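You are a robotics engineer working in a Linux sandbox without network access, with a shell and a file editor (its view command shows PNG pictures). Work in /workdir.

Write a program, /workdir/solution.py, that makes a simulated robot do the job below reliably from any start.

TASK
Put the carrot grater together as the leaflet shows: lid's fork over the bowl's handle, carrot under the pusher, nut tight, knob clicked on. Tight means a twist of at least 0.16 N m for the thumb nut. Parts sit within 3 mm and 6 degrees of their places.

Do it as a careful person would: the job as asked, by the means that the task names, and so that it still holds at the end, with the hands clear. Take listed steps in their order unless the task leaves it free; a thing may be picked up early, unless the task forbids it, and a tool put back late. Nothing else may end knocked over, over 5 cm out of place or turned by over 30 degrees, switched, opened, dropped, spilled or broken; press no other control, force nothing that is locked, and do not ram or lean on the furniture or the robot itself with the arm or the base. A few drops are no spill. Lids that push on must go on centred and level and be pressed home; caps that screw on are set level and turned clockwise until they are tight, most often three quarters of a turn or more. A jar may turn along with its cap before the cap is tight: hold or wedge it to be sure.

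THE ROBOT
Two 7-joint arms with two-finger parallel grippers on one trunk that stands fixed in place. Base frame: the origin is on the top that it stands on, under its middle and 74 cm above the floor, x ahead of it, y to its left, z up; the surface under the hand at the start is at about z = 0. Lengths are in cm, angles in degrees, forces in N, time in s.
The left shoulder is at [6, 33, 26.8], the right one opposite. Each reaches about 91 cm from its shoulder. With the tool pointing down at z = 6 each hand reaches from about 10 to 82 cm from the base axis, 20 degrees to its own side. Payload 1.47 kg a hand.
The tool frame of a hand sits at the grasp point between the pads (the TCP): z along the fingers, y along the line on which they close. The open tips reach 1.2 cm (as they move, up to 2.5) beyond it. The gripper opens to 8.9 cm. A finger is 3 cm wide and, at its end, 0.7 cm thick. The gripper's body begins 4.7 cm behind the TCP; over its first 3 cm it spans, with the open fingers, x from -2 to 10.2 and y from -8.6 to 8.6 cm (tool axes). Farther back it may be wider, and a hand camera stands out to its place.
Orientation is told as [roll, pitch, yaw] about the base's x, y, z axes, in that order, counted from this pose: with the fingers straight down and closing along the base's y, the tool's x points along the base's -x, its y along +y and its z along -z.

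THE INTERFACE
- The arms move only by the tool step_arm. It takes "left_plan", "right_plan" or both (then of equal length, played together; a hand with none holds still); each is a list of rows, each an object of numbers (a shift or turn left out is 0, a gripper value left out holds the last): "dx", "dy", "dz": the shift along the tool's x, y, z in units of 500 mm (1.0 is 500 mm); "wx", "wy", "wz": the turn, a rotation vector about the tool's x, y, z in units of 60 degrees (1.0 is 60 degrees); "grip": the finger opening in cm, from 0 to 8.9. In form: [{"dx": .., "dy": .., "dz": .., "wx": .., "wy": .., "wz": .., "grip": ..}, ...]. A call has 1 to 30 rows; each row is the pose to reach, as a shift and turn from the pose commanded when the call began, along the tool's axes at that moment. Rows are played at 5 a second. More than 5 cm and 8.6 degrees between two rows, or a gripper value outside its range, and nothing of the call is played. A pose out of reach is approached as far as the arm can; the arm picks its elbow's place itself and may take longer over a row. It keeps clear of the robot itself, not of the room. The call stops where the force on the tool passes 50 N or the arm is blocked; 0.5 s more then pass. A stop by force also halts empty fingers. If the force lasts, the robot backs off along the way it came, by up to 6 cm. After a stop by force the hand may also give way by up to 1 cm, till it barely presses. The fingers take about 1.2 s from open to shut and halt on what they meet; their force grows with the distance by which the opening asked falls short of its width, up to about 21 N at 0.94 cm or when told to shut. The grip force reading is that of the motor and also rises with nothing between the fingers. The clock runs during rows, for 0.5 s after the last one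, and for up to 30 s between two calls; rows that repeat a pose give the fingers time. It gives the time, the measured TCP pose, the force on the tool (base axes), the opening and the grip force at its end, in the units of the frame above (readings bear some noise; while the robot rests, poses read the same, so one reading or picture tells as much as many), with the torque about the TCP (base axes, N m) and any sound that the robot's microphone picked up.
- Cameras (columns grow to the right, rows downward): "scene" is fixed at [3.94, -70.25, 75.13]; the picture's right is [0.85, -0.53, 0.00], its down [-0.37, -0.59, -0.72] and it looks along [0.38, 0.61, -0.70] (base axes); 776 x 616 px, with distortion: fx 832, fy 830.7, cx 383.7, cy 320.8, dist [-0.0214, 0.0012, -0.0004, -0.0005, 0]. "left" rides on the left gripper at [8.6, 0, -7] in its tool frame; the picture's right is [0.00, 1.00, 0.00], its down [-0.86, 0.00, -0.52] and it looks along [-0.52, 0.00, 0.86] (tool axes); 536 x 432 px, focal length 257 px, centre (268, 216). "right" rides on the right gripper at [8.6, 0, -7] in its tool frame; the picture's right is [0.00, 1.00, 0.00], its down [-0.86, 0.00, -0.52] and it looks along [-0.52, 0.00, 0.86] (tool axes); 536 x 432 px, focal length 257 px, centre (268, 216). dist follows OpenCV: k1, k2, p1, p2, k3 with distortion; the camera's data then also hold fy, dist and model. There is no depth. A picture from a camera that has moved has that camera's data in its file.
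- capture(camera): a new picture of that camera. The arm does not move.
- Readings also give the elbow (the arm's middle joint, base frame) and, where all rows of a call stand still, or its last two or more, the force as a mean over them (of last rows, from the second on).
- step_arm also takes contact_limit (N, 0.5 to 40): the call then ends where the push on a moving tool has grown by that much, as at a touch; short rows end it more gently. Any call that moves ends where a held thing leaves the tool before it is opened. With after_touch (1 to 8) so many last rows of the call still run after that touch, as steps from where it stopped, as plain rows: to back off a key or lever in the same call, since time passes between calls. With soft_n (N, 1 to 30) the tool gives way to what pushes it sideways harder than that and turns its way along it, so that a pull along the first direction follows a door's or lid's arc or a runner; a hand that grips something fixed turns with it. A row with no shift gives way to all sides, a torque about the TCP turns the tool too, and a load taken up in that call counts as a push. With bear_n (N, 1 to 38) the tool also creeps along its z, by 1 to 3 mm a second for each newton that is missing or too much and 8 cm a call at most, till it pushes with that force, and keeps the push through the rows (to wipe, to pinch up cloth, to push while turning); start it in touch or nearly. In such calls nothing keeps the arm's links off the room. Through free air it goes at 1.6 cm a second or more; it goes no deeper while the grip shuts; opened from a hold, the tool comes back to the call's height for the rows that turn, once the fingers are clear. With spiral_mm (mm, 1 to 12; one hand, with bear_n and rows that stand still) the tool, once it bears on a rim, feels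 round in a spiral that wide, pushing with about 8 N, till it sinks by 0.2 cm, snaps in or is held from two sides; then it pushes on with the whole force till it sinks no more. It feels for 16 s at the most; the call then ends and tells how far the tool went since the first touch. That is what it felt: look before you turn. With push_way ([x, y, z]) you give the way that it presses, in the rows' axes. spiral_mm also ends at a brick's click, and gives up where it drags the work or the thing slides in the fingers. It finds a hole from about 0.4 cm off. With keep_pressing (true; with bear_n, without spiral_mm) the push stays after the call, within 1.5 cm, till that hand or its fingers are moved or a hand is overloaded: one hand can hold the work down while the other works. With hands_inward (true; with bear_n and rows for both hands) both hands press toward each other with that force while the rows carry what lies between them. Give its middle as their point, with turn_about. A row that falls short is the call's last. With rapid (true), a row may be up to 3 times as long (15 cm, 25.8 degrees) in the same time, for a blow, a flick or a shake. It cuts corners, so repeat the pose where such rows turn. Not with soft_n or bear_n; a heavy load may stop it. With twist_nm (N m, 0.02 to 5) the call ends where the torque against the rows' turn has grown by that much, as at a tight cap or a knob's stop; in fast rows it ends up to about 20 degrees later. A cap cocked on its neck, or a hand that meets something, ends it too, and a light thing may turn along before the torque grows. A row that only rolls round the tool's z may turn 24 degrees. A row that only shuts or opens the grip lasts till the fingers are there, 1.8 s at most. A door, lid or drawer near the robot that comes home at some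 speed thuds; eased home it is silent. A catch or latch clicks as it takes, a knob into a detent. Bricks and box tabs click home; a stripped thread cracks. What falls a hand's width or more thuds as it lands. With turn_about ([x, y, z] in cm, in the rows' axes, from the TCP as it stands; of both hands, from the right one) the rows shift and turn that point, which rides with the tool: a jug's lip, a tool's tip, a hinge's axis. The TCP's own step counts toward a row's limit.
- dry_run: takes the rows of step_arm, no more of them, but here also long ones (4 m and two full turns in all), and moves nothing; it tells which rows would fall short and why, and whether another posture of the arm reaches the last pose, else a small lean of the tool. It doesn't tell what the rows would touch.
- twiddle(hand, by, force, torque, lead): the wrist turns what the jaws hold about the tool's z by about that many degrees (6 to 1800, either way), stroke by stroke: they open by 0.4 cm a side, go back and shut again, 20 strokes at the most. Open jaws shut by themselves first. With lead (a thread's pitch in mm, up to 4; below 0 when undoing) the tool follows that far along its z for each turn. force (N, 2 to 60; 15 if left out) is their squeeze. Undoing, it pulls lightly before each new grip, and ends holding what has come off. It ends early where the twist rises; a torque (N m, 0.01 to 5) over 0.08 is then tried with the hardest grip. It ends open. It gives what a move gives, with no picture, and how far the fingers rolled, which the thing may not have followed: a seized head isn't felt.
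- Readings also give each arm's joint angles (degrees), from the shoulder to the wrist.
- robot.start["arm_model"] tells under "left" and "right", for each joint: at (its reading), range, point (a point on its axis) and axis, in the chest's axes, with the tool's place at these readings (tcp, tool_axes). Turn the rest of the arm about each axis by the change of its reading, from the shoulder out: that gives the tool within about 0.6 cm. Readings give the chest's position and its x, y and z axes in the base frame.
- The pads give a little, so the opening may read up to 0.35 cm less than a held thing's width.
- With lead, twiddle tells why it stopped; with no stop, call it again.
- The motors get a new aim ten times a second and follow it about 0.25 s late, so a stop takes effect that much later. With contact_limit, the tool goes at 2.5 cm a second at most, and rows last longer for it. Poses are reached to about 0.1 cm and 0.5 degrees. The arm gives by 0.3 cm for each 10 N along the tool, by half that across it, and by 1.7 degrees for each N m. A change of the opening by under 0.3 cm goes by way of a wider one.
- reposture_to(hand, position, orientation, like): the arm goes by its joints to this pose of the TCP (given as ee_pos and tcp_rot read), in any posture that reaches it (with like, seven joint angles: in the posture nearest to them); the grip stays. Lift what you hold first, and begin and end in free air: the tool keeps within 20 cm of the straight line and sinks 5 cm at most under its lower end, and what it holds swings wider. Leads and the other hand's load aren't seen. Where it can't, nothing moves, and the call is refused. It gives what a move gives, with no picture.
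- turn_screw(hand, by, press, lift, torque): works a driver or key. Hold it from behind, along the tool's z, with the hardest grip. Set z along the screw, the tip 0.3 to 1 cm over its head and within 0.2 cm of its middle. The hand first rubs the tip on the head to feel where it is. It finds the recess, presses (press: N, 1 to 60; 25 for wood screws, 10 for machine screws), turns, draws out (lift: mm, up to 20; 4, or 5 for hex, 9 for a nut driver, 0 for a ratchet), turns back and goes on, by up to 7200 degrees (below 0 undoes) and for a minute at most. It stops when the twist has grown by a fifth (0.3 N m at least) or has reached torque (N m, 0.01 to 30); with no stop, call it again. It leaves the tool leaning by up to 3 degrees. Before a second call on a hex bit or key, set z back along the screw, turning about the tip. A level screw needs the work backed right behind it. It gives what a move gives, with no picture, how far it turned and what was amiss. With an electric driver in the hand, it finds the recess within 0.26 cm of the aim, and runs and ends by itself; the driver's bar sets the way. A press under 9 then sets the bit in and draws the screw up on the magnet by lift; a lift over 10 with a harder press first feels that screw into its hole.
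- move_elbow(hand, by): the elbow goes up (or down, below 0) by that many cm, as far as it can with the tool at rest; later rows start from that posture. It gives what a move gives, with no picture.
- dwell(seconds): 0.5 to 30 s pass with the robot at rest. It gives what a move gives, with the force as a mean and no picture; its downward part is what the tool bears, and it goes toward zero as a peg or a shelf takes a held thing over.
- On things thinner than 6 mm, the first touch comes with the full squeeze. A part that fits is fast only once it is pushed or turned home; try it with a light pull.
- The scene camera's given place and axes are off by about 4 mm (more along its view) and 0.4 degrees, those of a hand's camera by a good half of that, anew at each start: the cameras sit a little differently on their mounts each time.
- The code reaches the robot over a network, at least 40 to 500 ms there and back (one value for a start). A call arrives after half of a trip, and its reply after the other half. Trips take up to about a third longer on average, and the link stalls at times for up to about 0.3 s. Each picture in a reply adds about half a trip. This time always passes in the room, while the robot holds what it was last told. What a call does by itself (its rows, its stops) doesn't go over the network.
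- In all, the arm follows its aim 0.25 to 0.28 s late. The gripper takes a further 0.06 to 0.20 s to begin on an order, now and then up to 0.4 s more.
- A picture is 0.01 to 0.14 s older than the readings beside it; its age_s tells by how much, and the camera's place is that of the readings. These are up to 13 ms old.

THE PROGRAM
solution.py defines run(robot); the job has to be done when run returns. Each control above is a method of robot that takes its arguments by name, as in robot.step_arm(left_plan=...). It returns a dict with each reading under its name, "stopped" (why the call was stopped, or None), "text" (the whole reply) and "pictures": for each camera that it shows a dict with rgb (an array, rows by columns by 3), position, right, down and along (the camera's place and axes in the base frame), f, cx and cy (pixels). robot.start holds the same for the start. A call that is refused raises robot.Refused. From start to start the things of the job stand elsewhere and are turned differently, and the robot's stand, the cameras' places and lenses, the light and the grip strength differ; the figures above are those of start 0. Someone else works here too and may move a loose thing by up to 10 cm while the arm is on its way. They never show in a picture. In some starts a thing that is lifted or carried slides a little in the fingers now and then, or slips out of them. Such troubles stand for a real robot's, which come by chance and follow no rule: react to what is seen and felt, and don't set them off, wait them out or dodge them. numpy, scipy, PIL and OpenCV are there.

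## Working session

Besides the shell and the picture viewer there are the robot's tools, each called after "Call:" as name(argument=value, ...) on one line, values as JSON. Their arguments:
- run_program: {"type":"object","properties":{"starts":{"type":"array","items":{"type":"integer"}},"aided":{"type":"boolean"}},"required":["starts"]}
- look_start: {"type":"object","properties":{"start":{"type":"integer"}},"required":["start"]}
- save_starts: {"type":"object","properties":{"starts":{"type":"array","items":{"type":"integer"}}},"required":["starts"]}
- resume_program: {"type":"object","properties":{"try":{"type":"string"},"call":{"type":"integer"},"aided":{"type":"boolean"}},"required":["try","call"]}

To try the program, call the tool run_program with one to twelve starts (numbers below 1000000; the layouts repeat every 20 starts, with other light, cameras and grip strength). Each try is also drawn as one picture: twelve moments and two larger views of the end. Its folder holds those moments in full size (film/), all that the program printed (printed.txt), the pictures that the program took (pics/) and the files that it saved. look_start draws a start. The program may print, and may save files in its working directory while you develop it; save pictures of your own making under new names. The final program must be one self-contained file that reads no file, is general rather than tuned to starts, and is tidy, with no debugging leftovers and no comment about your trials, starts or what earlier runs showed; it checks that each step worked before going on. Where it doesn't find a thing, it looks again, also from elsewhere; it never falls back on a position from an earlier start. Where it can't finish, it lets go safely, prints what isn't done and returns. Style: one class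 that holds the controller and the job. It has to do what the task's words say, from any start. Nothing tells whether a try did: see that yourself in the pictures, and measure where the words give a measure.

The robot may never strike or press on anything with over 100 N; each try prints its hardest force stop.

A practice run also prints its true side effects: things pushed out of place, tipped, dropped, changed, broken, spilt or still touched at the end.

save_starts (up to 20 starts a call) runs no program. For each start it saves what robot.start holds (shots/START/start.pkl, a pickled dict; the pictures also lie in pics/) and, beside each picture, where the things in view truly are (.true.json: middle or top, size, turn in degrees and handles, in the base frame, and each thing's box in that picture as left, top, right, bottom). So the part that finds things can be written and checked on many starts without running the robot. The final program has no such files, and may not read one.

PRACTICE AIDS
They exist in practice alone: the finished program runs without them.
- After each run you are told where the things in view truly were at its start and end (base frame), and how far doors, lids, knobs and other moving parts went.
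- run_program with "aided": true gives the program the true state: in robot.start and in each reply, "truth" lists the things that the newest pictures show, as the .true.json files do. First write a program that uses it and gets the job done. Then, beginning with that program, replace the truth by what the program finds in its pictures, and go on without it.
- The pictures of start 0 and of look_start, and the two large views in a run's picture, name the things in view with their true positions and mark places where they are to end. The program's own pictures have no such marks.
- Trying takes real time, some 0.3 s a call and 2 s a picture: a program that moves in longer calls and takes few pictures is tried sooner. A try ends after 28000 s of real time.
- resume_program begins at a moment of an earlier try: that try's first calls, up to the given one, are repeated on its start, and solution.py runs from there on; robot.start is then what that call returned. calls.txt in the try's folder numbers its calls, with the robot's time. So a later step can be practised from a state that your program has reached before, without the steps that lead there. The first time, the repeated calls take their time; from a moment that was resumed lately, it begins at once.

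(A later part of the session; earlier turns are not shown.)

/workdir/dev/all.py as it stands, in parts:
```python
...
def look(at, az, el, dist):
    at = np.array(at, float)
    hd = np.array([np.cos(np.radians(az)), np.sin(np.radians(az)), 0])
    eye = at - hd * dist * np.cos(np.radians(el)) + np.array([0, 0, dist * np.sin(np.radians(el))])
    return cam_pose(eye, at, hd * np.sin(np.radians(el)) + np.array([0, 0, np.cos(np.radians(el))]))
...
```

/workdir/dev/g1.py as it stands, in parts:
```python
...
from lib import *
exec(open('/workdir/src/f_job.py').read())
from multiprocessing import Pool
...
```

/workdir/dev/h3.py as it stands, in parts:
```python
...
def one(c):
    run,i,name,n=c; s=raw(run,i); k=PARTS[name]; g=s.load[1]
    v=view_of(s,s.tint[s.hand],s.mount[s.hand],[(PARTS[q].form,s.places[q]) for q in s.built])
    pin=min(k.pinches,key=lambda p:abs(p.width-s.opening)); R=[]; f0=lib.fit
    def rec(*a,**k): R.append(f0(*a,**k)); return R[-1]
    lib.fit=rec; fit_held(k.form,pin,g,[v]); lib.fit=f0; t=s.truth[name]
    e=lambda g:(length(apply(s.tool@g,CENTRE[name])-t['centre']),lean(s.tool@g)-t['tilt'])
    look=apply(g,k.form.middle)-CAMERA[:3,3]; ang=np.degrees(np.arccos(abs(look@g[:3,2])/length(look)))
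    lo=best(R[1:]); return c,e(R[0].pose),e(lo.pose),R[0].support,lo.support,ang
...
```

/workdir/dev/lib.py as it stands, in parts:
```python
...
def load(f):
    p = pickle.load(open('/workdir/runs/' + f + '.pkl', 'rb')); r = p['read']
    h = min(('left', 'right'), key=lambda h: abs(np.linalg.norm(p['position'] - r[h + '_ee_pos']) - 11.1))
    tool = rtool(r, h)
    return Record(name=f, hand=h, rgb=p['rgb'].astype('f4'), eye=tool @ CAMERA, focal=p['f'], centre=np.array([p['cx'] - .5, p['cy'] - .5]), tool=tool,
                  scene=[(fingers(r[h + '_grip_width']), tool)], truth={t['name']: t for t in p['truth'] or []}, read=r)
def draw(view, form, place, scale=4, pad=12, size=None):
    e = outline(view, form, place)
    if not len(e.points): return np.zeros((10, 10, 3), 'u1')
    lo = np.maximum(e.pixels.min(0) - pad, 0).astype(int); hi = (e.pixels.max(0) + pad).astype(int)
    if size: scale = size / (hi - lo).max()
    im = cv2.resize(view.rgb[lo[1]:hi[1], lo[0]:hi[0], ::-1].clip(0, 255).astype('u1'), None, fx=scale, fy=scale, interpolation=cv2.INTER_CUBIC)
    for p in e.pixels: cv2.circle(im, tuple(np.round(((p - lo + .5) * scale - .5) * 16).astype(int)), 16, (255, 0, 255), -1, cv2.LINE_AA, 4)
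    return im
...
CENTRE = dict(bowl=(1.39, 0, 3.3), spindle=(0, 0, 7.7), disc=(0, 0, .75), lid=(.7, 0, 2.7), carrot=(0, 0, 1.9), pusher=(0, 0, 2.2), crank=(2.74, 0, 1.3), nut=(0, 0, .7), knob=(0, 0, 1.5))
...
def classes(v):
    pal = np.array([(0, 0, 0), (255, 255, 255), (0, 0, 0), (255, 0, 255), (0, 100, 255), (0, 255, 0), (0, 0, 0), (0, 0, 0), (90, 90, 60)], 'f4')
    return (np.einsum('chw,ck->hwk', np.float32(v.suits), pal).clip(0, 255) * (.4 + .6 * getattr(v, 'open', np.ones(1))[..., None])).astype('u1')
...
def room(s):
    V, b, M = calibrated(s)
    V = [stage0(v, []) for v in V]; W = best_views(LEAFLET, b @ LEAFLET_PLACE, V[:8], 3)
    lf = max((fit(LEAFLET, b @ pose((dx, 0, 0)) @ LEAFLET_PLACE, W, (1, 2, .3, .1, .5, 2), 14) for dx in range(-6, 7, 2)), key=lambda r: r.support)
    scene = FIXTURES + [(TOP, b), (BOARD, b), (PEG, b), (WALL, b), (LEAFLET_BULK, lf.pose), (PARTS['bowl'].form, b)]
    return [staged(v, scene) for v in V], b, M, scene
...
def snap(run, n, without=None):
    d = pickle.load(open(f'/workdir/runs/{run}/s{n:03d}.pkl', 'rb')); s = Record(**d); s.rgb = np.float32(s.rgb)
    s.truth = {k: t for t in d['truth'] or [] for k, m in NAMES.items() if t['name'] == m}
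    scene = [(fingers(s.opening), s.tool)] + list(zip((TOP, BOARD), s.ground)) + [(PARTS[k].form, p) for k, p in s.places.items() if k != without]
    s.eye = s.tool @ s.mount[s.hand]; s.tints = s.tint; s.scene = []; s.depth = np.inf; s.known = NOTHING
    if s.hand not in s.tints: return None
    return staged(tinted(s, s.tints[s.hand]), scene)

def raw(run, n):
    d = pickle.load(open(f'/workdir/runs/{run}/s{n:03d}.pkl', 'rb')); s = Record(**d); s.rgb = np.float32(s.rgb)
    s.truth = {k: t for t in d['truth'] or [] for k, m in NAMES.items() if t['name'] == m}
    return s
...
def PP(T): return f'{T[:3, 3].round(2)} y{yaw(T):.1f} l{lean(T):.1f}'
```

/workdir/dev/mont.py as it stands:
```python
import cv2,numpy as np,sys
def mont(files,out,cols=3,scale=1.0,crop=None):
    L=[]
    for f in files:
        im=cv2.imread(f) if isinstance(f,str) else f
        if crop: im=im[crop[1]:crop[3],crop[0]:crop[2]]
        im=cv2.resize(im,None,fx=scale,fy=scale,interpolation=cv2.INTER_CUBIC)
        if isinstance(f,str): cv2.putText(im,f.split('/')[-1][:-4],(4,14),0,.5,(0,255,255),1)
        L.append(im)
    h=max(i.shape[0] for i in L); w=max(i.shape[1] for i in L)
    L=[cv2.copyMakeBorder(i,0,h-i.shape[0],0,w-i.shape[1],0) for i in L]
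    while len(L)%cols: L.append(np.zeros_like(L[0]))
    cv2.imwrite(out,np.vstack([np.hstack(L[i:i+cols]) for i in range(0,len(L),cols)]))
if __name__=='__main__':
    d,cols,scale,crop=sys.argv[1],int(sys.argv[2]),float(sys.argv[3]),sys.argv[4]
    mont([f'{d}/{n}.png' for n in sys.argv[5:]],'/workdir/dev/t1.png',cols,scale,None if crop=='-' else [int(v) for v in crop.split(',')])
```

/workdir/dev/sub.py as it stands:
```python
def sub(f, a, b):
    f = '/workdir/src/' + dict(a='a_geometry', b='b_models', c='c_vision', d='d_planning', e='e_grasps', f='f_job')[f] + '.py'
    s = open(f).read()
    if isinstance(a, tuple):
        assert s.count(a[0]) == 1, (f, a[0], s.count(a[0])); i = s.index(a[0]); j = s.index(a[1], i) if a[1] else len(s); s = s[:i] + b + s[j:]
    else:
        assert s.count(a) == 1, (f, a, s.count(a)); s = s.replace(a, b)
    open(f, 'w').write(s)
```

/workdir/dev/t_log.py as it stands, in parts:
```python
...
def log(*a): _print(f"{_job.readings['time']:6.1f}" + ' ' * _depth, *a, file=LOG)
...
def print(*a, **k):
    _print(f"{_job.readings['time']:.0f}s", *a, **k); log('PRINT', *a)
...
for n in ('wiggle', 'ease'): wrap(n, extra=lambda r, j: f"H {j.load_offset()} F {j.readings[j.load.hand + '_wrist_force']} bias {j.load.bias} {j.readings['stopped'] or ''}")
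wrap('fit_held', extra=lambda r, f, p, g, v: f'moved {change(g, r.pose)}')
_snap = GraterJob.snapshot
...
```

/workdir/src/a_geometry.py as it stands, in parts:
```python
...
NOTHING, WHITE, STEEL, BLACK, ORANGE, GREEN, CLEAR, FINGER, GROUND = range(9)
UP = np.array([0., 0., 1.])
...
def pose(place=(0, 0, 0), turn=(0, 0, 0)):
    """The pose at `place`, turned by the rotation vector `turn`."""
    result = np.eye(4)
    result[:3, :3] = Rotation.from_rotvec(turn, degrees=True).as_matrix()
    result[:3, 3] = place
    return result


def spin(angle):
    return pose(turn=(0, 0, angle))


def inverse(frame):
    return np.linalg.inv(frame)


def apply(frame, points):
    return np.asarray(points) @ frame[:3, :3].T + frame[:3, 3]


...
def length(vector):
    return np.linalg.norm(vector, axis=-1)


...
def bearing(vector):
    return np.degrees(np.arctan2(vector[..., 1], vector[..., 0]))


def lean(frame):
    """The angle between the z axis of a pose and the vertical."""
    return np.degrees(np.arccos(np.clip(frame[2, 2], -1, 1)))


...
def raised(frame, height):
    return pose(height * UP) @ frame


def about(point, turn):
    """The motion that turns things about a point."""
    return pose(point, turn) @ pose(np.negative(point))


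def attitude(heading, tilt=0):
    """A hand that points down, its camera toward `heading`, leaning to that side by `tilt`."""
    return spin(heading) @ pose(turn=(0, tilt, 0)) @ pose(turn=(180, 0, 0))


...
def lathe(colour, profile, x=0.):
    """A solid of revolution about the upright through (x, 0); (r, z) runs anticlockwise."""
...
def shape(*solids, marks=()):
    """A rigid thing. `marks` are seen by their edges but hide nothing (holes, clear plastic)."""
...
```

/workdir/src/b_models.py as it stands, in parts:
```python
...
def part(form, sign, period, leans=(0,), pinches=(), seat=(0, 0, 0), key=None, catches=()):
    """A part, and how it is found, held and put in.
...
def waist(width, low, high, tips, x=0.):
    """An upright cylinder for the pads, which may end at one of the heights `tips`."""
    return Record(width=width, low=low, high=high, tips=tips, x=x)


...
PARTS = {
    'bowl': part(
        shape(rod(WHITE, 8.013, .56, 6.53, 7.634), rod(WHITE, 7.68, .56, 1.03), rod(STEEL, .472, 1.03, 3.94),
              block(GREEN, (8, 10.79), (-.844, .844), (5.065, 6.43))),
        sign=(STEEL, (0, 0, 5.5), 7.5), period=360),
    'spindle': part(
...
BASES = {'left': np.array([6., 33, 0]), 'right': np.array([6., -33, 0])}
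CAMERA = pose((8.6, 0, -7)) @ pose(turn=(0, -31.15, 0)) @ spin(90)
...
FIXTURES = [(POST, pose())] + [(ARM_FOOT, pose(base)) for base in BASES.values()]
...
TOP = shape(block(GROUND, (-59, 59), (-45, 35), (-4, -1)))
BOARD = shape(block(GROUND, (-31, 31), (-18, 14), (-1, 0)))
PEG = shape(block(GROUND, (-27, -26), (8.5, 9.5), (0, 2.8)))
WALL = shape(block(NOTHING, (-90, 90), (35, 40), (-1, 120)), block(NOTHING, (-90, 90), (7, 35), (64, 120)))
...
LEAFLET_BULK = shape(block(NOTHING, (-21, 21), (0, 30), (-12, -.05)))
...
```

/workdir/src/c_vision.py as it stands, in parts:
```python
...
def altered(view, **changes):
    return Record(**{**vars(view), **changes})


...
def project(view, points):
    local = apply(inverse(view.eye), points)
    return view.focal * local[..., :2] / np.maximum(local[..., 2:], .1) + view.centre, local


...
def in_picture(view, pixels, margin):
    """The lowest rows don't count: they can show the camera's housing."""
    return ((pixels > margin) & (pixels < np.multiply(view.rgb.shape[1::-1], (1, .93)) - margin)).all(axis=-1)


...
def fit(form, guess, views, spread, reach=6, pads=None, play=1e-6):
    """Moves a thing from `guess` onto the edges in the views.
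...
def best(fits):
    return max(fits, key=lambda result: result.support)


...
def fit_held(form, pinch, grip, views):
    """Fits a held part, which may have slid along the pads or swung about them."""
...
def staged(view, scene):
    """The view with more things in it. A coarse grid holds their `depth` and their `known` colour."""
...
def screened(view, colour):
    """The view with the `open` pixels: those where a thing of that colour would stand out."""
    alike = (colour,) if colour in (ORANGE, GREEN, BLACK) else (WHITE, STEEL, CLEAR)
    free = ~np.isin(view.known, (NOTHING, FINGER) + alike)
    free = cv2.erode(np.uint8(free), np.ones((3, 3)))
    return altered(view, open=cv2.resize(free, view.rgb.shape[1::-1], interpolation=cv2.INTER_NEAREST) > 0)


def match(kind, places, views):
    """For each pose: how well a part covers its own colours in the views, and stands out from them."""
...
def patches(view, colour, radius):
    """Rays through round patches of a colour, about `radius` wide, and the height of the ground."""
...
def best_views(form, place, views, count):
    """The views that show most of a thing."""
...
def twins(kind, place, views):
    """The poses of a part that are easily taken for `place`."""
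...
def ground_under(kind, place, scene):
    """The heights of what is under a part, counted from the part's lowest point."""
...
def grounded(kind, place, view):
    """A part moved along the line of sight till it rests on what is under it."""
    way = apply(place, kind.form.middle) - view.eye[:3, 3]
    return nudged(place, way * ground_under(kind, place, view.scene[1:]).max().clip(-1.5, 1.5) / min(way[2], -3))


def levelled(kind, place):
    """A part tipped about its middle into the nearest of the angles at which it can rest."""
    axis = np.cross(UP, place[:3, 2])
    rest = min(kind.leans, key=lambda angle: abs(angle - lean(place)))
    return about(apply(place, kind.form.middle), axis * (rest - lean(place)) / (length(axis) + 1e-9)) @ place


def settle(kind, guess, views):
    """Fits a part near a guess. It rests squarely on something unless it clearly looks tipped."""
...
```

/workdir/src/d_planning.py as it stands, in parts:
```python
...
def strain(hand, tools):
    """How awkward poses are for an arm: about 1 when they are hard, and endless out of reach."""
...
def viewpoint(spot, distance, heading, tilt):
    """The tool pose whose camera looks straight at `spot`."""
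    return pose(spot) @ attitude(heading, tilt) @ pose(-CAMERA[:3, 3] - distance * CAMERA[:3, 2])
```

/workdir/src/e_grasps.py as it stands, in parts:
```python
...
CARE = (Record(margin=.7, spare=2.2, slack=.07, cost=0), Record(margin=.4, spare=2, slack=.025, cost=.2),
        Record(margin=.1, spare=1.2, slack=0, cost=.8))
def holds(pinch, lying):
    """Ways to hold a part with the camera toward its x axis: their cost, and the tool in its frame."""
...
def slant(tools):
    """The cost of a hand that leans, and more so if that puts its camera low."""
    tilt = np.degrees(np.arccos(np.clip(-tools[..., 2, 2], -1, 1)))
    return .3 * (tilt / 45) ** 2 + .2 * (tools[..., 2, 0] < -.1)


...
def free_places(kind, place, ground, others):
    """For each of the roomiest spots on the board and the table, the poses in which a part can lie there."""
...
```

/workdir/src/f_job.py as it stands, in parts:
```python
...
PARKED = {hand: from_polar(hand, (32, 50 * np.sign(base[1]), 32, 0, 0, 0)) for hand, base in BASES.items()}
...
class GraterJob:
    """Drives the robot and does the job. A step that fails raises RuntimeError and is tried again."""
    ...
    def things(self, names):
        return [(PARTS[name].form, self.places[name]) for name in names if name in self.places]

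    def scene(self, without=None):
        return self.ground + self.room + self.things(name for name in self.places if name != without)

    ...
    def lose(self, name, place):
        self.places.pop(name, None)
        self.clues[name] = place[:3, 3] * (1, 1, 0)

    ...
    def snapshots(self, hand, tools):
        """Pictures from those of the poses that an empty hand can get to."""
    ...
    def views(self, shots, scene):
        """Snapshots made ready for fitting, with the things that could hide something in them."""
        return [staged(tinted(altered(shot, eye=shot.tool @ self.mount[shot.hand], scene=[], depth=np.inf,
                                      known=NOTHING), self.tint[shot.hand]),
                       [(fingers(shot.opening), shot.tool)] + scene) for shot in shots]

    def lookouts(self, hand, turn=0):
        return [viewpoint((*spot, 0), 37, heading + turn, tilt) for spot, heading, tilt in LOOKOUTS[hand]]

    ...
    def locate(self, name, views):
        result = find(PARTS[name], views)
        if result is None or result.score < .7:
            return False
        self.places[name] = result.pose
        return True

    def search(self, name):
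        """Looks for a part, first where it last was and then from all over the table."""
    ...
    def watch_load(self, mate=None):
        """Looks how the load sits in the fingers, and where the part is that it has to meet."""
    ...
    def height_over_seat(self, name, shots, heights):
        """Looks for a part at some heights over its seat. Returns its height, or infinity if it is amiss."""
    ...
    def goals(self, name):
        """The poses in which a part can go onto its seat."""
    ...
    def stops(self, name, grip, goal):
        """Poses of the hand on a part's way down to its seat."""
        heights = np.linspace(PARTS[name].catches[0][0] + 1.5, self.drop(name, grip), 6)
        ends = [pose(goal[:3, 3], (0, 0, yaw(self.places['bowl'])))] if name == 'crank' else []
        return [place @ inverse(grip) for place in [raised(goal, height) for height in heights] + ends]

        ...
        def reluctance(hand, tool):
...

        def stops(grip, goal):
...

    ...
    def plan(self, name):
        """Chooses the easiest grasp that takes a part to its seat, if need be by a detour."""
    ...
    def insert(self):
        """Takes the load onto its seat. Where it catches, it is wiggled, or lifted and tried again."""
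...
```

```bash
cd /workdir && export OMP_NUM_THREADS=1 OPENBLAS_NUM_THREADS=1 && cat > /tmp/e.py <<'E'
import sys; sys.path.insert(0,'/workdir/dev')
from sub import sub
sub('c','''def fit_held(form, pinch, grip, views):
    """Fits a held part, which may have slid along the pads or swung about them."""''','''def fit_held(form, pinch, grip, views, odds):
    """Fits a held part. It has slid along the pads or swung about them if that fits better by the `odds`."""''')
sub('c',"loose.support > 1.08 * firm.support","loose.support > odds * firm.support")
sub('f',"def watch_load(self, mate=None):","def watch_load(self, mate=None, odds=1.4):")
sub('f',"""        result = fit_held(load.kind.form, load.pinch, load.grip, self.views([shot], self.things(self.built)))
""","""        result = fit_held(load.kind.form, load.pinch, load.grip, self.views([shot], self.things(self.built)), odds)
""")
sub('f',"            self.watch_load(catch[1])\n","            self.watch_load(catch[1], 1.4 if misses < 5 else 1.05)\n")
sub('f',"        if result.support < .3:\n            self.lose(name, seat)","        if result.support < (.18 if name == 'carrot' else .42):     # the carrot is deep in the chute's shade\n            self.lose(name, seat)")
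sub('f',"            turn *= (20 if squared else 1.5) * (catch == catches[-1])\n","            turn *= 20 if squared else 1.5\n")
sub('f',("TRIALS = (","\nTIGHT"),'''TRIALS = ((0, 0, 0), (0, 0, 0), (-.12, 0, 0), (0, 0, 1), (.12, 0, 0), (0, 0, -1), (0, .12, 0), (0, -.12, 0),
          (-.24, 0, 0), (0, 0, 2), (.24, 0, 0), (0, 0, -2), (-.12, .12, 1), (.12, -.12, -1), (-.12, -.12, -1),
          (.12, .12, 1))
''')
sub('e',"""            if contact > .5:
                yield .4 / contact + .02 * pinch.tips.index(tip), hold""","""            look = apply(hold, CAMERA[:3, 3]) - middle
            end_on = abs(look[2]) > .94 * length(look)      # the camera couldn't tell how the part leans
            if contact > .5:
                yield .4 / contact + .02 * pinch.tips.index(tip) + .5 * end_on, hold""")
E
python3 /tmp/e.py; sed -i "s/lambda r, f, p, g, v: f'moved/lambda r, f, p, g, v, o: f'moved/" dev/t_log.py; sed -i 's/fit_held(k.form,pin,g,\[v\])/fit_held(k.form,pin,g,[v],1.4)/' dev/h2.py dev/h3.py; python3 - <<'E'
import re,glob
for f in sorted(glob.glob('runs/036_start*/log.txt')):
    L=open(f).read().split('\n')
    for i,l in enumerate(L):
        if 'slipped' in l and 'PRINT' in l:
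            print(f[5:-8],l.strip()[:70])
            pre=[x for x in L[max(0,i-40):i] if 'set_grip' in x][-1:]+[x for x in L[max(0,i-12):i] if 'TRUE' in x or ' play ' in x][-2:]
            for x in pre: print('   <',re.sub(' +',' ',x)[:130])
            post=[x for x in L[i:i+30] if 'TRUE' in x][:1]
            for x in post: print('   >',re.sub(' +',' ',x)[:130])
E
grep -n "" runs/036_start51/calls.txt | sed -n 118,132p | cut -c1-200
```

```text
036_start49 244.0 PRINT Trouble: the disc slipped out of the fingers.
   <  237.9 set_grip right 0 = None 2.86 F 19.7
   <  227.8 #24 right [ 43.77 -37.37 9.41] h-89 t40 TRUE [43.7, -36.7, 1.8] y3.0 t0
   <  235.8 #25 right [ 44.03 -37.48 4.46] h-72 t40 TRUE [43.7, -36.7, 1.8] y3.0 t0
   >  252.4 #26 right [ 46.62 -36.81 23.67] h-5 t-15 TRUE [43.8, -36.7, 1.8] y3.0 t0
036_start50 160.8 PRINT Trouble: the spindle slipped out of the fingers.
   <  154.4 set_grip left 0 = None 1.18 F 28.2
   <  145.2 #17 left [49.41 11.53 21.19] h-40 t-15 TRUE [49.7, 11.4, 8.7] y51.0 t0
   <  152.7 #18 left [49.44 11.6 12.92] h-38 t-15 TRUE [49.7, 11.4, 8.7] y51.0 t0
   >  164.4 #19 left [52.36 9.91 23.71] h-26 t-15 TRUE [49.7, 11.3, 8.7] y42.0 t0
036_start51 348.1 PRINT Trouble: the lid slipped out of the fingers.
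   <  339.2 set_grip left 0 = None 3.88 F 26.6
   <  337.0 #33 left [40.93 24.05 5.66] h-39 t15 TRUE [35.5, 23.7, 3.7] y-174.0 t0
   <  341.8 #34 left [40.94 24.08 10.63] h-39 t15 TRUE [35.5, 23.7, 8.6] y-174.0 t0
   >  353.4 #35 left [39.15 -2. 22.82] h-60 t0 TRUE [35.7, 23.7, 3.7] y-178.0 t0
036_start51 403.3 PRINT Trouble: the lid slipped out of the fingers.
   <  394.3 set_grip left 0 = None 3.87 F 27.3
   <  392.6 #41 left [41.37 23.83 5.68] h-12 t30 TRUE [35.7, 23.7, 3.7] y-178.0 t0
   <  396.9 #42 left [41.39 23.8 10.77] h-12 t30 TRUE [35.7, 23.7, 8.8] y-178.0 t0
   >  409.6 #43 left [39.19 -2.06 22.91] h-60 t-0 TRUE [39.0, 22.8, 3.7] y-178.0 t0
036_start53 237.2 PRINT Trouble: the disc slipped out of the fingers.
   <  230.9 set_grip right 0 = None 3.0 F 28.1
   <  223.3 #25 right [ 42.7 -41.93 9.31] h-116 t40 TRUE [43.2, -41.2, 1.8] y-28.0 t0
   <  229.1 #26 right [ 42.69 -42. 4.25] h-119 t40 TRUE [43.2, -41.2, 1.8] y-28.0 t0
   >  247.8 #27 right [ 46.09 -41.73 23.69] h-13 t-15 TRUE [43.3, -41.1, 1.8] y-28.0 t0
118:118 333.8 s step_arm
119:119 337.0 s step_arm
120:120 337.1 s capture
121:121 339.2 s step_arm
122:122 341.8 s step_arm
123:123 341.9 s capture
124:124 345.5 s step_arm
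125:125 346.7 s step_arm
126:126 348.1 s step_arm
127:127 351.4 s step_arm
128:128 353.4 s step_arm
129:129 353.5 s capture
130:130 357.8 s step_arm
131:131 357.9 s capture
132:132 362.1 s step_arm
```

```bash
cd /workdir && export OMP_NUM_THREADS=1 OPENBLAS_NUM_THREADS=1 && grep -n "#8[5-9]\|#9[0-9]\|settle" runs/033_start36/log.txt | sed -n '/#85/,$p' | cut -c1-170 | head -24; cat > /tmp/a.py <<'E'
import sys,re; sys.path.insert(0,'/workdir/dev')
from lib import *
k=PARTS['knob']; ims=[]
for n in range(88,100):
    v=snap('033_start36',n,'knob'); t=v.truth.get('knob')
    if not t: continue
    p=pose(t['centre'],(180,0,0))@pose((0,0,-1.52))
    if in_picture(v,project(v,p[:3,3])[0],20): ims.append(cv2.resize(draw(v,k.form,p,pad=15,size=300),(300,300)))
cv2.imwrite('/tmp/a.png',np.hstack(ims[-4:]))
E
python3 /tmp/a.py
```

```text
400:1132.5    #85 right [33.9  -1.97 22.9 ] h-60 t-0 TRUE [53.0, -56.1, 1.5] y126.0 t180
401:1136.8    #86 right [34.22 -1.97 22.88] h15 t-0 TRUE [53.0, -56.1, 1.5] y126.0 t180
402:1141.1    #87 right [34.17 -1.99 22.91] h90 t0 TRUE [53.0, -56.1, 1.5] y126.0 t180
412:1149.4    #88 right [36.18 -5.89 23.55] h42 t-15 TRUE [53.0, -56.1, 1.5] y126.0 t180
414:1153.7    #89 right [32.87 -5.05 23.65] h112 t-15 TRUE [53.0, -56.1, 1.5] y126.0 t180
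416:1160.6    #90 right [36.6  -9.26 23.59] h-28 t-15 TRUE [53.0, -56.1, 1.5] y126.0 t180
418:1164.7    #91 right [38.56 -6.23 26.56] h20 t-31 TRUE [53.0, -56.1, 1.5] y126.0 t180
420:1167.3    #92 right [23.31 -6.96 25.92] h30 t-10 TRUE [53.0, -56.1, 1.5] y126.0 t180
422:1171.4    #93 right [ 41.34 -34.84  26.51] h0 t-31 TRUE [53.0, -56.1, 1.5] y126.0 t180
423:1171.4     settle rec [ 52.74 -55.26   0.88] y-71.2 l87.5 <1> = fit([ 52.74 -55.16   1.04] y-72.0 l87.5 s0.52 e61 sc0.91) 
424:1171.4     settle rec [ 53.21 -56.72  -0.34] y0.0 l0.0 <1> = fit([ 53.14 -56.52  -0.04] y-0.0 l0.0 s0.61 e68 sc1.00) 
428:1179.6   #94 right [ 52.82 -56.41   8.64] h15 t-15 TRUE [53.0, -56.1, 1.5] y126.0 t180
429:1179.6   settle rec [ 53.14 -56.52  -0.04] y-0.0 l0.0 <1> = fit([ 52.93 -56.15  -0.09] y1.1 l6.4 s0.52 e123 sc0.82) 
431:1186.7   #95 right [ 52.72 -56.3    3.18] h1 t-6 TRUE [53.0, -56.1, 1.5] y126.0 t180
432:1186.7   settle rec [ 52.93 -56.15  -0.09] y1.1 l6.4 <1> = fit([ 52.8  -56.06  -0.11] y-4.4 l8.5 s0.37 e139 sc0.53) 
437:1193.4    #96 right [ 55.64 -57.46  23.69] h-26 t-15 TRUE [53.0, -56.1, 1.5] y126.0 t180
438:1193.4     settle rec [ 54.26 -56.86   0.75] y151.9 l87.5 <1> = fit([ 54.34 -56.9    1.03] y152.1 l87.5 s0.46 e59 sc0.77) 
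439:1193.4     settle rec [ 52.74 -56.04  -0.31] y0.0 l0.0 <1> = fit([ 52.82 -56.07  -0.04] y-0.2 l0.0 s0.48 e66 sc0.87) 
443:1200.7   #97 right [ 52.78 -56.03   8.21] h-30 t-0 TRUE [53.0, -56.1, 1.5] y126.0 t180
444:1200.7   settle rec [ 52.82 -56.07  -0.04] y-0.2 l0.0 <1> = fit([ 52.98 -56.15   0.07] y-8.7 l7.8 s0.58 e128 sc0.90) 
446:1207.7   #98 right [ 52.47 -55.93   3.26] h-39 t-8 TRUE [53.0, -56.1, 1.5] y126.0 t180
447:1207.7   settle rec [ 52.98 -56.15   0.07] y-8.7 l7.8 <1> = fit([ 53.11 -56.12   0.23] y-4.3 l7.2 s0.43 e140 sc0.71) 
449:1212.4   #99 right [ 52.6  -55.83   8.41] h-39 t-8 TRUE [53.0, -56.1, 6.7] y126.0 t179
559:1396.8     settle rec [ 57.54 -45.84  -0.17] y0.0 l0.0 <1> = fit([ 58.2  -45.85  -0.04] y0.0 l0.0 s0.37 e70 sc0.69) 
```

View /tmp/a.png

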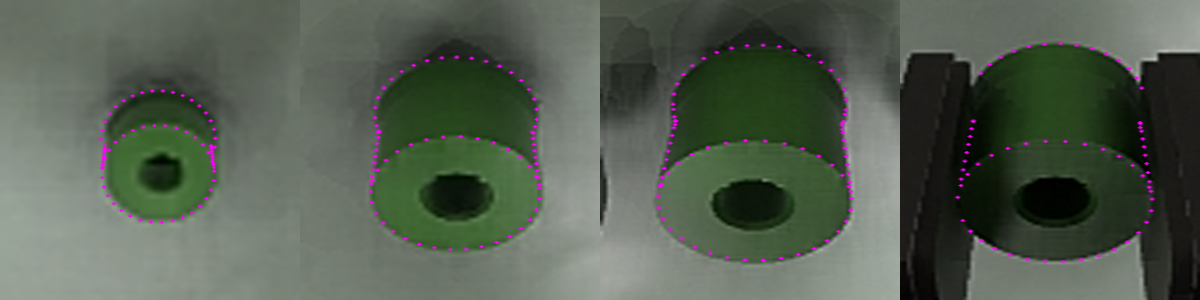

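```bash
cd /workdir && export OMP_NUM_THREADS=1 OPENBLAS_NUM_THREADS=1 && cp -r src /tmp/src_036 && cat > /tmp/e.py <<'E'
import sys; sys.path.insert(0,'/workdir/dev')
from sub import sub
sub('b',"period=0, leans=(0, 87.6), pinches=(waist(2.78, 0, 3.8, (2.2, 1.5)),),",
 "period=0, leans=(0, 87.6, 180),\n        pinches=(waist(2.78, 0, 3.8, (2.2, 1.5)), waist(2.7, 0, 3.8, (1,))),")
sub('b',"period=0, leans=(0, 82.8), pinches=(waist(3.8, 3.18, 4.35, (2.6, 2.2)),),",
 "period=0, leans=(0, 82.8, 180),\n        pinches=(waist(3.8, 3.18, 4.35, (2.6, 2.2)), waist(3, .12, 3.18, (.6,))),")
sub('b',"period=45, pinches=","period=45, leans=(0, 90), pinches=")
sub('b',"""        shape(lathe(GREEN, [(0, 0), (1.075, 0), (1.075, 1.8), (1.18, 2.48), (.84, 3.04), (0, 3.04)])),
        sign=(GREEN, (0, 0, 1.7), 1.15), period=0, leans=(0, 87.5), pinches""",
"""        shape(lathe(GREEN, [(.46, 0), (1.075, 0), (1.075, 1.8), (1.18, 2.48), (.84, 3.04), (0, 3.04), (0, 1.5),
                            (.46, 1.5)])),
        sign=(GREEN, (0, 0, 1.7), 1.15), period=0, leans=(0, 87.5, 180), pinches""")
sub('a',"""def yaw(frame):""",'''def lying(frame):
    return 45 < lean(frame) < 135


def yaw(frame):''')
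sub('c',("def guesses(kind, views):","def best_views("),'''def orientations(kind, leans):
    """The ways in which a part can be turned at some leans, as far as they look different."""
    found = []
    for tip in leans:
        headings = range(0, 360 if tip % 180 else kind.period or 1, 10)
        rolls = range(0, 360 if tip % 180 and kind.period == 360 else 1, 30)
        found += [spin(heading) @ pose(turn=(0, tip, 0)) @ spin(roll) for heading, roll in product(headings, rolls)]
    return np.array(found)


def guesses(kind, views, fallen):
    """Likely poses of a part, the best first. One that has `fallen` may lean on something."""
    colour, spot, radius = kind.sign
    groups = [[tip] for tip in kind.leans] + [range(10, 180, 10)] * fallen
    corners, found = np.r_[kind.form.edges[::3, 0], [(0, 0, 0)]] - spot, []
    for group in groups:
        turned = orientations(kind, group)
        heights = -(turned[:, 2, :3] @ corners.T).min(axis=1, keepdims=True)
        for view in views:
            for ray, ground in patches(view, colour, radius):
                places, eye = turned.copy(), view.eye[:3, 3]
                places[:, :3, 3] = eye + ray * (ground + heights - eye[2]) / ray[2] - turned[:, :3, :3] @ spot
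                scores = match(kind, places, views)
                found.append((scores.max(), places[scores.argmax()]))
    kept = []
    for score, place in sorted(found, key=lambda pair: -pair[0]):
        if score > .2 and all(length(place[:3, 3] - other[:3, 3]) > 1 or abs(lean(place) - lean(other)) > 8
                              for other in kept):
            kept.append(place)
    return kept


''')
sub('c',("def twins(kind, place, views):","def ground_under("),'''def twins(kind, place, views):
    """The poses of a part that are easily taken for `place`."""
    middle = apply(place, kind.form.middle)
    if lying(place):
        return [place, about(middle, (0, 0, 180)) @ place]
    if kind.period == 360:
        turned = np.array([place @ spin(angle) for angle in range(0, 360, 5)])
        return [place, turned[match(kind, turned, views).argmax()]]
    return [place @ spin(angle) for angle in np.arange(0, kind.period or 1, 23)]


def overturned(kind, place):
    """The pose turned upside down, for a part that can stand on either end."""
    return [place @ about(kind.form.middle, (180, 0, 0))] if 180 in kind.leans and not lying(place) else []


''')
sub('c',("def settle(kind, guess, views):",None),'''def settle(kind, guess, views):
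    """Fits a part near a guess. It rests squarely on something unless it clearly looks tipped."""
    def turned(place, spread):
        fits = [fit(kind.form, twin, views, spread) for twin in twins(kind, place, views) + overturned(kind, place)]
        return max(fits, key=lambda result: result.support - .04 * (lean(result.pose) > 135))

    views = [screened(view, kind.sign[0]) for view in views]
    first = fit(kind.form, guess, views, (.7, .7, .2, .01, .01, 5), 10).pose
    result = turned(grounded(kind, levelled(kind, first), views[-1]), (.3, .3, .02, .01, .01, 8))
    tipped = best(fit(kind.form, place, views, (.3, .3, .3, 4, 4, 5)) for place in (result.pose, first))
    sunk = ground_under(kind, tipped.pose, views[-1].scene[1:]).min() > .25
    if tipped.support > 1.12 * result.support and not sunk:
        result = turned(tipped.pose, (.2, .2, .2, 2, 2, 8))
    return altered(result, score=result.support + .5 * match(kind, result.pose[None], views)[0])


def find(kind, views, fallen=False):
    """The best fit of a part anywhere in the views, or None."""
    views, trials = [screened(view, kind.sign[0]) for view in views], []
    for guess in guesses(kind, views, fallen)[:9]:
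        near = best_views(kind.form, guess, views, 3)
        tilt = .01 if round(lean(guess), 1) in kind.leans else 5
        result = fit(kind.form, guess, near, (.7, .7, .3, tilt, tilt, 5), 9)
        trials.append((result.support + .5 * match(kind, result.pose[None], near)[0], result.pose, near))
    fits = [settle(kind, place, near) for _, place, near in sorted(trials, key=lambda trial: trial[0])[-3:]]
    return max(fits, key=lambda result: result.score, default=None)
''')
sub('e','''def holds(pinch, lying):
    """Ways to hold a part with the camera toward its x axis: their cost, and the tool in its frame."""''','''def holds(pinch, toppled):
    """Ways to hold a part with the camera toward its x axis: their cost, and the tool in its frame."""''')
sub('e',"110, 125, 140) if lying else","110, 125, 140) if toppled else")
sub('e',"(.8, .4, 0, -.4) if lying else","(.8, .4, 0, -.4) if toppled else")
sub('e',"""    return .3 * (tilt / 45) ** 2 + .2 * (tools[..., 2, 0] < -.1)""","""    return np.where(tilt < 68, .3 * (tilt / 45) ** 2 + .2 * (tools[..., 2, 0] < -.1), np.inf)""")
sub('e',("    lying, costs, options, done = lean(start)","    costs, itself = "),'''    def upper_side(place, hold):
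        return bearing(place[2, :2]) + 180 * (hold[0, 2] > 0)

    costs, options, done = [], [], set()
    for cost, hold in holds(pinch, lean(start) > 45):
        for turn, hand in product([upper_side(start, hold)] if lying(start) else range(0, 360, 15), BASES):
            grasp = pose((pinch.x, 0, 0), (0, 0, turn)) @ hold
            if np.isfinite(slant(start @ grasp)):
                rolled = np.array(goals) @ spin((upper_side(goals[0], hold) - turn) * lying(goals[0]))
                total = cost + reluctance(hand, start @ grasp) + strain(hand, start @ grasp)
                costs.append([total + strain(hand, rolled @ grasp) + slant(rolled @ grasp) + care.cost for care in CARE])
                options.append((hand, grasp, rolled))
''')
sub('e',"        (hand, grasp), (narrow, _, wide) = options[option], balls[level]","        (hand, grasp, _), (narrow, _, wide) = options[option], balls[level]")
sub('e',"""        hand, grasp = options[option]
        if option not in done and room(option, level) and fits(hand, balls[level][1], inverse(grasp), goals[goal]):""","""        hand, grasp, rolled = options[option]
        if option not in done and room(option, level) and fits(hand, balls[level][1], inverse(grasp), rolled[goal]):""")
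sub('e',"goal=goals[goal],","goal=rolled[goal],")
sub('f',"""        for places in islice(free_places(kind, start, self.ground, others), 3):
""","""        rest = pose(start[:3, 3], (0, kind.leans[1], 0)) if overturned(kind, start) and lean(start) > 90 else start
        for places in islice(free_places(kind, levelled(kind, rest), self.ground, others), 3):
""")
sub('f',"""    def locate(self, name, views):
        result = find(PARTS[name], views)""","""    def locate(self, name, views, fallen=False):
        result = find(PARTS[name], views, fallen)""")
sub('f',("    def search(self, name):","    def spot("),'''    def search(self, name):
        """Looks for a part, first from three sides where it last was and then from all over the table."""
        rounds = [(hand, [tool]) for turn in (0, 40, -40) for hand in self.tint for tool in self.lookouts(hand, turn)]
        if name in self.clues:
            spot = self.clues[name]
            hand = min(BASES, key=lambda hand: length(spot - BASES[hand]) + 15 * (hand in self.parked))
            rounds.insert(0, (hand, [viewpoint(spot, 34, bearing(spot - BASES[hand]) + roll, -15)
                                     for roll in (-70, 0, 70)]))
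        return any(self.locate(name, self.views(self.snapshots(hand, tools), self.scene()), name != 'bowl')
                   for hand, tools in rounds)

''')
E
python3 /tmp/e.py; cat > dev/fall.py <<'E'
import sys,re; sys.path.insert(0,'/workdir/dev')
from lib import *
def case(run,name,ns,fallen=True,pic=None):
    k=PARTS[name]; V=[snap(run,n,name) for n in ns]; t0=time.time()
    V=[staged(v,list(zip([f for f,_ in FIXTURES]+[PEG,WALL,LEAFLET_BULK],v.room))) for v in V]
    r=find(k,V,fallen) if len(ns)>1 or name not in V[0].places else settle(k,V[0].places[name],V); t=next((v.truth[name] for v in V if name in v.truth),None)
    print(run,name,ns,r and (apply(r.pose,CENTRE[name]).round(1),round(lean(r.pose)),round(r.support,2),round(r.score,2)),'TRUE',t and (t['centre'],t['tilt']),f'{time.time()-t0:.0f}s')
    if pic: cv2.imwrite(pic,np.hstack([cv2.resize(draw(v,k.form,r.pose,pad=25,size=400),(400,400)) for v in V]))
if __name__=='__main__':
    case(sys.argv[1],sys.argv[2],[int(a) for a in sys.argv[3:]],pic='/tmp/a.png')
E
cat > /tmp/a.py <<'E'
import sys,re; sys.path.insert(0,'/workdir/dev')
from fall import *
for ns in ([93],[94],[96],[97],[93,96]): case('033_start36','knob',ns)
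case('033_start32','spindle',[24,25,26],pic='/tmp/a.png')
E
python3 /tmp/a.py; grep -n "#2[1-7]" runs/033_start32/log.txt | cut -c1-120
```

```text
033_start36 knob [93] (array([ 53. , -56.2,   1.5]), 180, np.float64(0.79), np.float64(1.18)) TRUE ([53.0, -56.1, 1.5], 180) 1s
033_start36 knob [94] (array([ 52.9, -56.1,   1.5]), 180, np.float64(0.76), np.float64(1.04)) TRUE ([53.0, -56.1, 1.5], 180) 0s
033_start36 knob [96] (array([ 53. , -56.2,   1.5]), 180, np.float64(0.84), np.float64(1.22)) TRUE ([53.0, -56.1, 1.5], 180) 1s
033_start36 knob [97] (array([ 52.9, -56.1,   1.5]), 180, np.float64(0.81), np.float64(1.12)) TRUE ([53.0, -56.1, 1.5], 180) 0s
033_start36 knob [93, 96] (array([ 53. , -56.2,   1.5]), 180, np.float64(0.82), np.float64(1.25)) TRUE ([53.0, -56.1, 1.5], 180) 1s
033_start32 spindle [24, 25, 26] (array([ 29.9, -24.1,   5.7]), 123, np.float64(0.19), np.float64(0.46)) TRUE ([34.1, -7.1, 8.0], 63) 9s
49: 192.6    #21 right [39.14 -2.   22.91] h90 t0 TRUE [34.1, -7.1, 8.0] y-113.0 t63
50: 197.0    #22 right [39.19 -2.05 22.94] h15 t0 TRUE [34.1, -7.1, 8.0] y-113.0 t63
51: 201.4    #23 right [39.25 -2.09 22.9 ] h-60 t-0 TRUE [34.1, -7.1, 8.0] y-113.0 t63
58: 210.0    #24 right [41.39 -0.09 23.62] h43 t-15 TRUE [34.1, -7.1, 8.0] y-113.0 t63
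62: 215.8    #25 right [38.07  0.72 23.72] h113 t-15 TRUE [34.1, -7.1, 8.0] y-113.0 t63
66: 224.1    #26 right [41.96 -3.34 23.64] h-27 t-15 TRUE [34.1, -7.1, 8.0] y-113.0 t63
70: 230.0    #27 right [38.55 -6.27 26.55] h20 t-31 TRUE [34.1, -7.1, 8.0] y-113.0 t63
```

```bash
cd /workdir && export OMP_NUM_THREADS=1 OPENBLAS_NUM_THREADS=1 && cat > /tmp/a.py <<'E'
import sys,re; sys.path.insert(0,'/workdir/dev')
from fall import *
V=[screened(snap('033_start32',n,'spindle'),WHITE) for n in (24,25,26)]
cv2.imwrite('/tmp/a.png',np.vstack([np.hstack([v.rgb[...,::-1].astype('u1') for v in V]),np.hstack([classes(v) for v in V])]))
E
python3 /tmp/a.py
```

```text
(no output)
```

View /tmp/a.png

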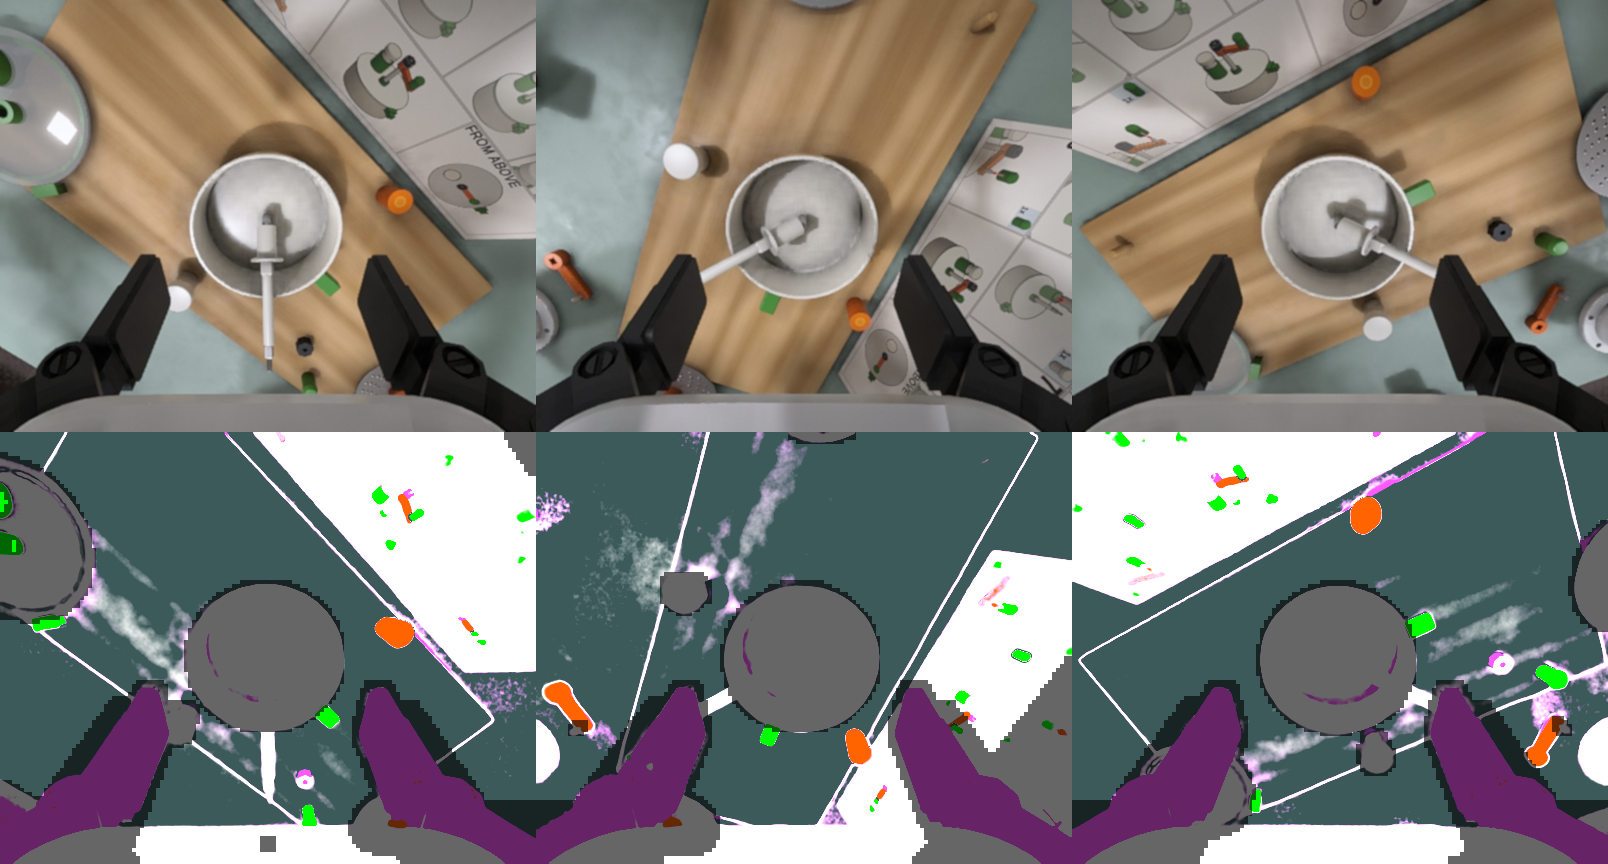

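```bash
cd /workdir && export OMP_NUM_THREADS=1 OPENBLAS_NUM_THREADS=1 && cat > /tmp/e.py <<'E'
import sys; sys.path.insert(0,'/workdir/dev')
from sub import sub
sub('c',("def guesses(kind, views, fallen):","def best_views("),'''def over_rim(bowl):
    """Poses of the spindle with its foot in the bowl, where white is lost on white, and its shaft on the rim."""
    shafts = [pose((7.8, 0, 7.15), (0, 0, aside)) @ pose(turn=(0, tip, 0)) @ pose(-along * UP)
              for aside, tip, along in product(range(-40, 41, 10), (50, 60, 70), (6, 8, 10, 12))]
    return [bowl @ spin(angle) @ shafts for angle in range(0, 360, 3)]


def candidates(kind, views, fallen):
    """Batches of poses that put a part behind the patches of its colour. It may have `fallen` onto something."""
    colour, spot, radius = kind.sign
    groups = [([tip], 0) for tip in kind.leans] + [(range(10, 180, 10), lift) for lift in (0, 2.5, 5) if fallen]
    corners = np.r_[kind.form.edges[::3, 0], [(0, 0, 0)]] - spot
    rays = [(view.eye[:3, 3], *patch) for view in views for patch in patches(view, colour, radius)]
    for leans, lift in groups:
        turned = orientations(kind, leans)
        heights = lift - (turned[:, 2, :3] @ corners.T).min(axis=1, keepdims=True)
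        for eye, ray, ground in rays:
            places = turned.copy()
            places[:, :3, 3] = eye + ray * (ground + heights - eye[2]) / ray[2] - turned[:, :3, :3] @ spot
            yield places


def guesses(kind, views, batches):
    """The likeliest pose of each batch, the best first and without repeats."""
    found, kept = [], []
    for places in batches:
        scores = match(kind, places, views)
        found.append((scores.max(), places[scores.argmax()]))
    for score, place in sorted(found, key=lambda pair: -pair[0]):
        if score > .2 and all(length(place[:3, 3] - other[:3, 3]) > 1 or abs(lean(place) - lean(other)) > 8
                              for other in kept):
            kept.append(place)
    return kept


''')
sub('c','''def find(kind, views, fallen=False):
    """The best fit of a part anywhere in the views, or None."""''','''def find(kind, views, fallen=False, hints=()):
    """The best fit of a part anywhere in the views, or None. `hints` are more batches of poses to try."""''')
sub('c',"guesses(kind, views, fallen)[:9]:","guesses(kind, views, candidates(kind, views, fallen))[:8] + guesses(kind, views, hints)[:4]:")
sub('f',"""        result = find(PARTS[name], views, fallen)""","""        hints = over_rim(self.places['bowl']) if fallen and name == 'spindle' else ()
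        result = find(PARTS[name], views, fallen, hints)""")
sub('f',"""        heights = [0] + [catch for catch, _ in PARTS[name].catches[-1:]]
        return self.height_over_seat(name, shots, heights) < .35""","""        return self.height_over_seat(name, shots, [0] + [catch for catch, _ in PARTS[name].catches]) < .35""")
E
python3 /tmp/e.py; sed -i "s/r=find(k,V,fallen) if/r=find(k,V,fallen,over_rim(V[0].places['bowl']) if name=='spindle' else ()) if/" dev/fall.py; cat > /tmp/a.py <<'E'
import sys,re; sys.path.insert(0,'/workdir/dev')
from fall import *
for ns in ([27],[24],[25],[24,25,26]): case('033_start32','spindle',ns,pic='/tmp/a.png')
case('036_start51','lid',[38,39,40]); case('036_start53','disc',[27]); case('033_start36','crank',[59])
E
python3 /tmp/a.py
```

```text
033_start32 spindle [27] (array([34. , -7.1,  7.9]), 63, np.float64(0.57), np.float64(0.83)) TRUE ([34.1, -7.1, 8.0], 63) 3s
033_start32 spindle [24] (array([34. , -7.1,  8. ]), 65, np.float64(0.61), np.float64(0.88)) TRUE ([34.1, -7.1, 8.0], 63) 5s
033_start32 spindle [25] (array([36.6, -5.6,  5.1]), 106, np.float64(0.34), np.float64(0.38)) TRUE ([34.1, -7.1, 8.0], 63) 4s
033_start32 spindle [24, 25, 26] (array([34.6, -2.8,  8.7]), 98, np.float64(0.19), np.float64(0.42)) TRUE ([34.1, -7.1, 8.0], 63) 20s
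036_start51 lid [38, 39, 40] (array([35.6, 23.7,  3.7]), 0, np.float64(0.66), np.float64(1.04)) TRUE ([35.7, 23.7, 3.7], 0) 16s
036_start53 disc [27] (array([ 43.2, -41.1,   1.7]), 0, np.float64(0.91), np.float64(1.3)) TRUE ([43.3, -41.1, 1.8], 0) 1s
033_start36 crank [59] (array([ 36.7, -39.9,   1.3]), 0, np.float64(0.73), np.float64(1.04)) TRUE ([36.7, -39.8, 1.3], 0) 7s
```

```bash
cd /workdir && export OMP_NUM_THREADS=1 OPENBLAS_NUM_THREADS=1 && cat > dev/g3.py <<'E'
import sys; sys.path.insert(0,'/workdir/dev')
from lib import *
exec(open('/workdir/src/f_job.py').read())
def TT(T): return f'{T[:3,3].round(1)} h{yaw(T @ attitude(0)):.0f} t{np.degrees(np.arctan2(-T[2, 0],-T[2,2])):.0f}'
def job(run,n):
    s=raw(run,n); j=GraterJob.__new__(GraterJob); j.ground=list(zip((TOP,BOARD),s.ground)); j.room=list(zip([f for f,_ in FIXTURES]+[PEG,WALL,LEAFLET_BULK],s.room)); j.places=dict(s.places)
    j.aim=dict(PARKED); j.spoilt=[]; j.clues={}; j.park=lambda h:0; j.reaches=lambda h,*p:all(p); j.built=s.built
    return j
def first(run,name):
    import re
    L=open(f'/workdir/runs/{run}/log.txt').read(); return int(re.search(r'#(\d+)',L[L.index('> install '+name):]).group(1))
def rested(j,name,turn,xy=None):
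    k=PARTS[name]; p=pose(np.r_[j.places[name][:2,3] if xy is None else xy,5])@turn@pose(-k.form.middle)
    for _ in range(2): p=raised(p,ground_under(k,p,j.ground).max())
    j.places[name]=p
def chain_(j,n):
    o=f'{n} {PP(j.places[n])}:'
    for _ in range(3):
        t0=time.time()
        try: p=j.plan(n)
        except RuntimeError: o+=f' NONE ({time.time()-t0:.0f}s)'; break
        o+=f' | {p.hand[0]} w{p.pinch.width} {TT(p.tool)} > {TT(p.stops[-1])} c{p.cost:.1f} ({time.time()-t0:.0f}s)'
        if not p.detour: break
        j.places[n]=p.goal
    print(o)
if __name__=='__main__':
    for run in sys.argv[1:]:
        for name,turn in (('knob',180),('carrot',180),('pusher',180),('nut',90)):
            j=job(run,first(run,name)); rested(j,name,pose(turn=(0,turn,0))); chain_(j,name)
E
python3 dev/g3.py 036_start40 036_start55; cat > /tmp/a.py <<'E'
import sys; sys.path.insert(0,'/workdir/dev')
from g3 import *
j=job('033_start32',27); v=snap('033_start32',27,'spindle')
j.places['spindle']=find(PARTS['spindle'],[v],True,over_rim(j.places['bowl'])).pose; chain_(j,'spindle')
E
python3 /tmp/a.py
```

```text
knob [ 25.18 -30.84   3.04] y0.0 l180.0: NONE (18s)
carrot [ 19.02 -26.67   3.8 ] y0.0 l180.0: | r w2.7 [ 20.6 -27.1   3.7] h-15 t40 > [ 36.1 -19.4   3.8] h-60 t-52 c2.1 (11s) | r w2.78 [ 38.2 -23.    4.2] h-60 t43 > [37.5  8.1 14.9] h-15 t-45 c2.1 (1s)
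pusher [24.05  3.81  5.35] y0.0 l180.0: | r w3 [23.2  4.6  5.7] h135 t40 > [ 37.  -23.7   3.6] h90 t-57 c2.5 (9s) | l w3.8 [ 37.  -18.7   4.6] h-90 t-28 > [38.8  9.2 14.7] h105 t55 c1.9 (1s)
nut [49.77 -2.73  2.27] y0.0 l90.0: NONE (6s)
knob [ 19.73 -18.15   3.05] y0.0 l180.0: NONE (17s)
carrot [22.69 -4.53  4.81] y0.0 l180.0: | l w2.78 [21.6 -5.7  4.2] h-135 t40 > [31.  19.4  3.9] h-90 t-52 c2.4 (27s) | r w2.78 [31.  15.8  4. ] h90 t-33 > [37.6  2.3 14.8] h-165 t55 c2.3 (1s)
pusher [49.55 17.6   5.36] y0.0 l180.0: | l w3 [49.  18.6  5.7] h120 t40 > [29.7 15.7  3.6] h60 t-57 c2.5 (9s) | l w3.8 [32.3 20.2  4.5] h60 t48 > [38.8  4.  14.9] h-75 t-35 c1.7 (1s)
nut [27.1   3.68  2.28] y0.0 l90.0: NONE (6s)
spindle [38.95 -2.33  4.47] y-123.3 l63.2: | r w1.16 [31.9 -9.2 11.3] h44 t-8 > [38.9 -3.6 13.6] h-103 t55 c1.1 (0s)
```

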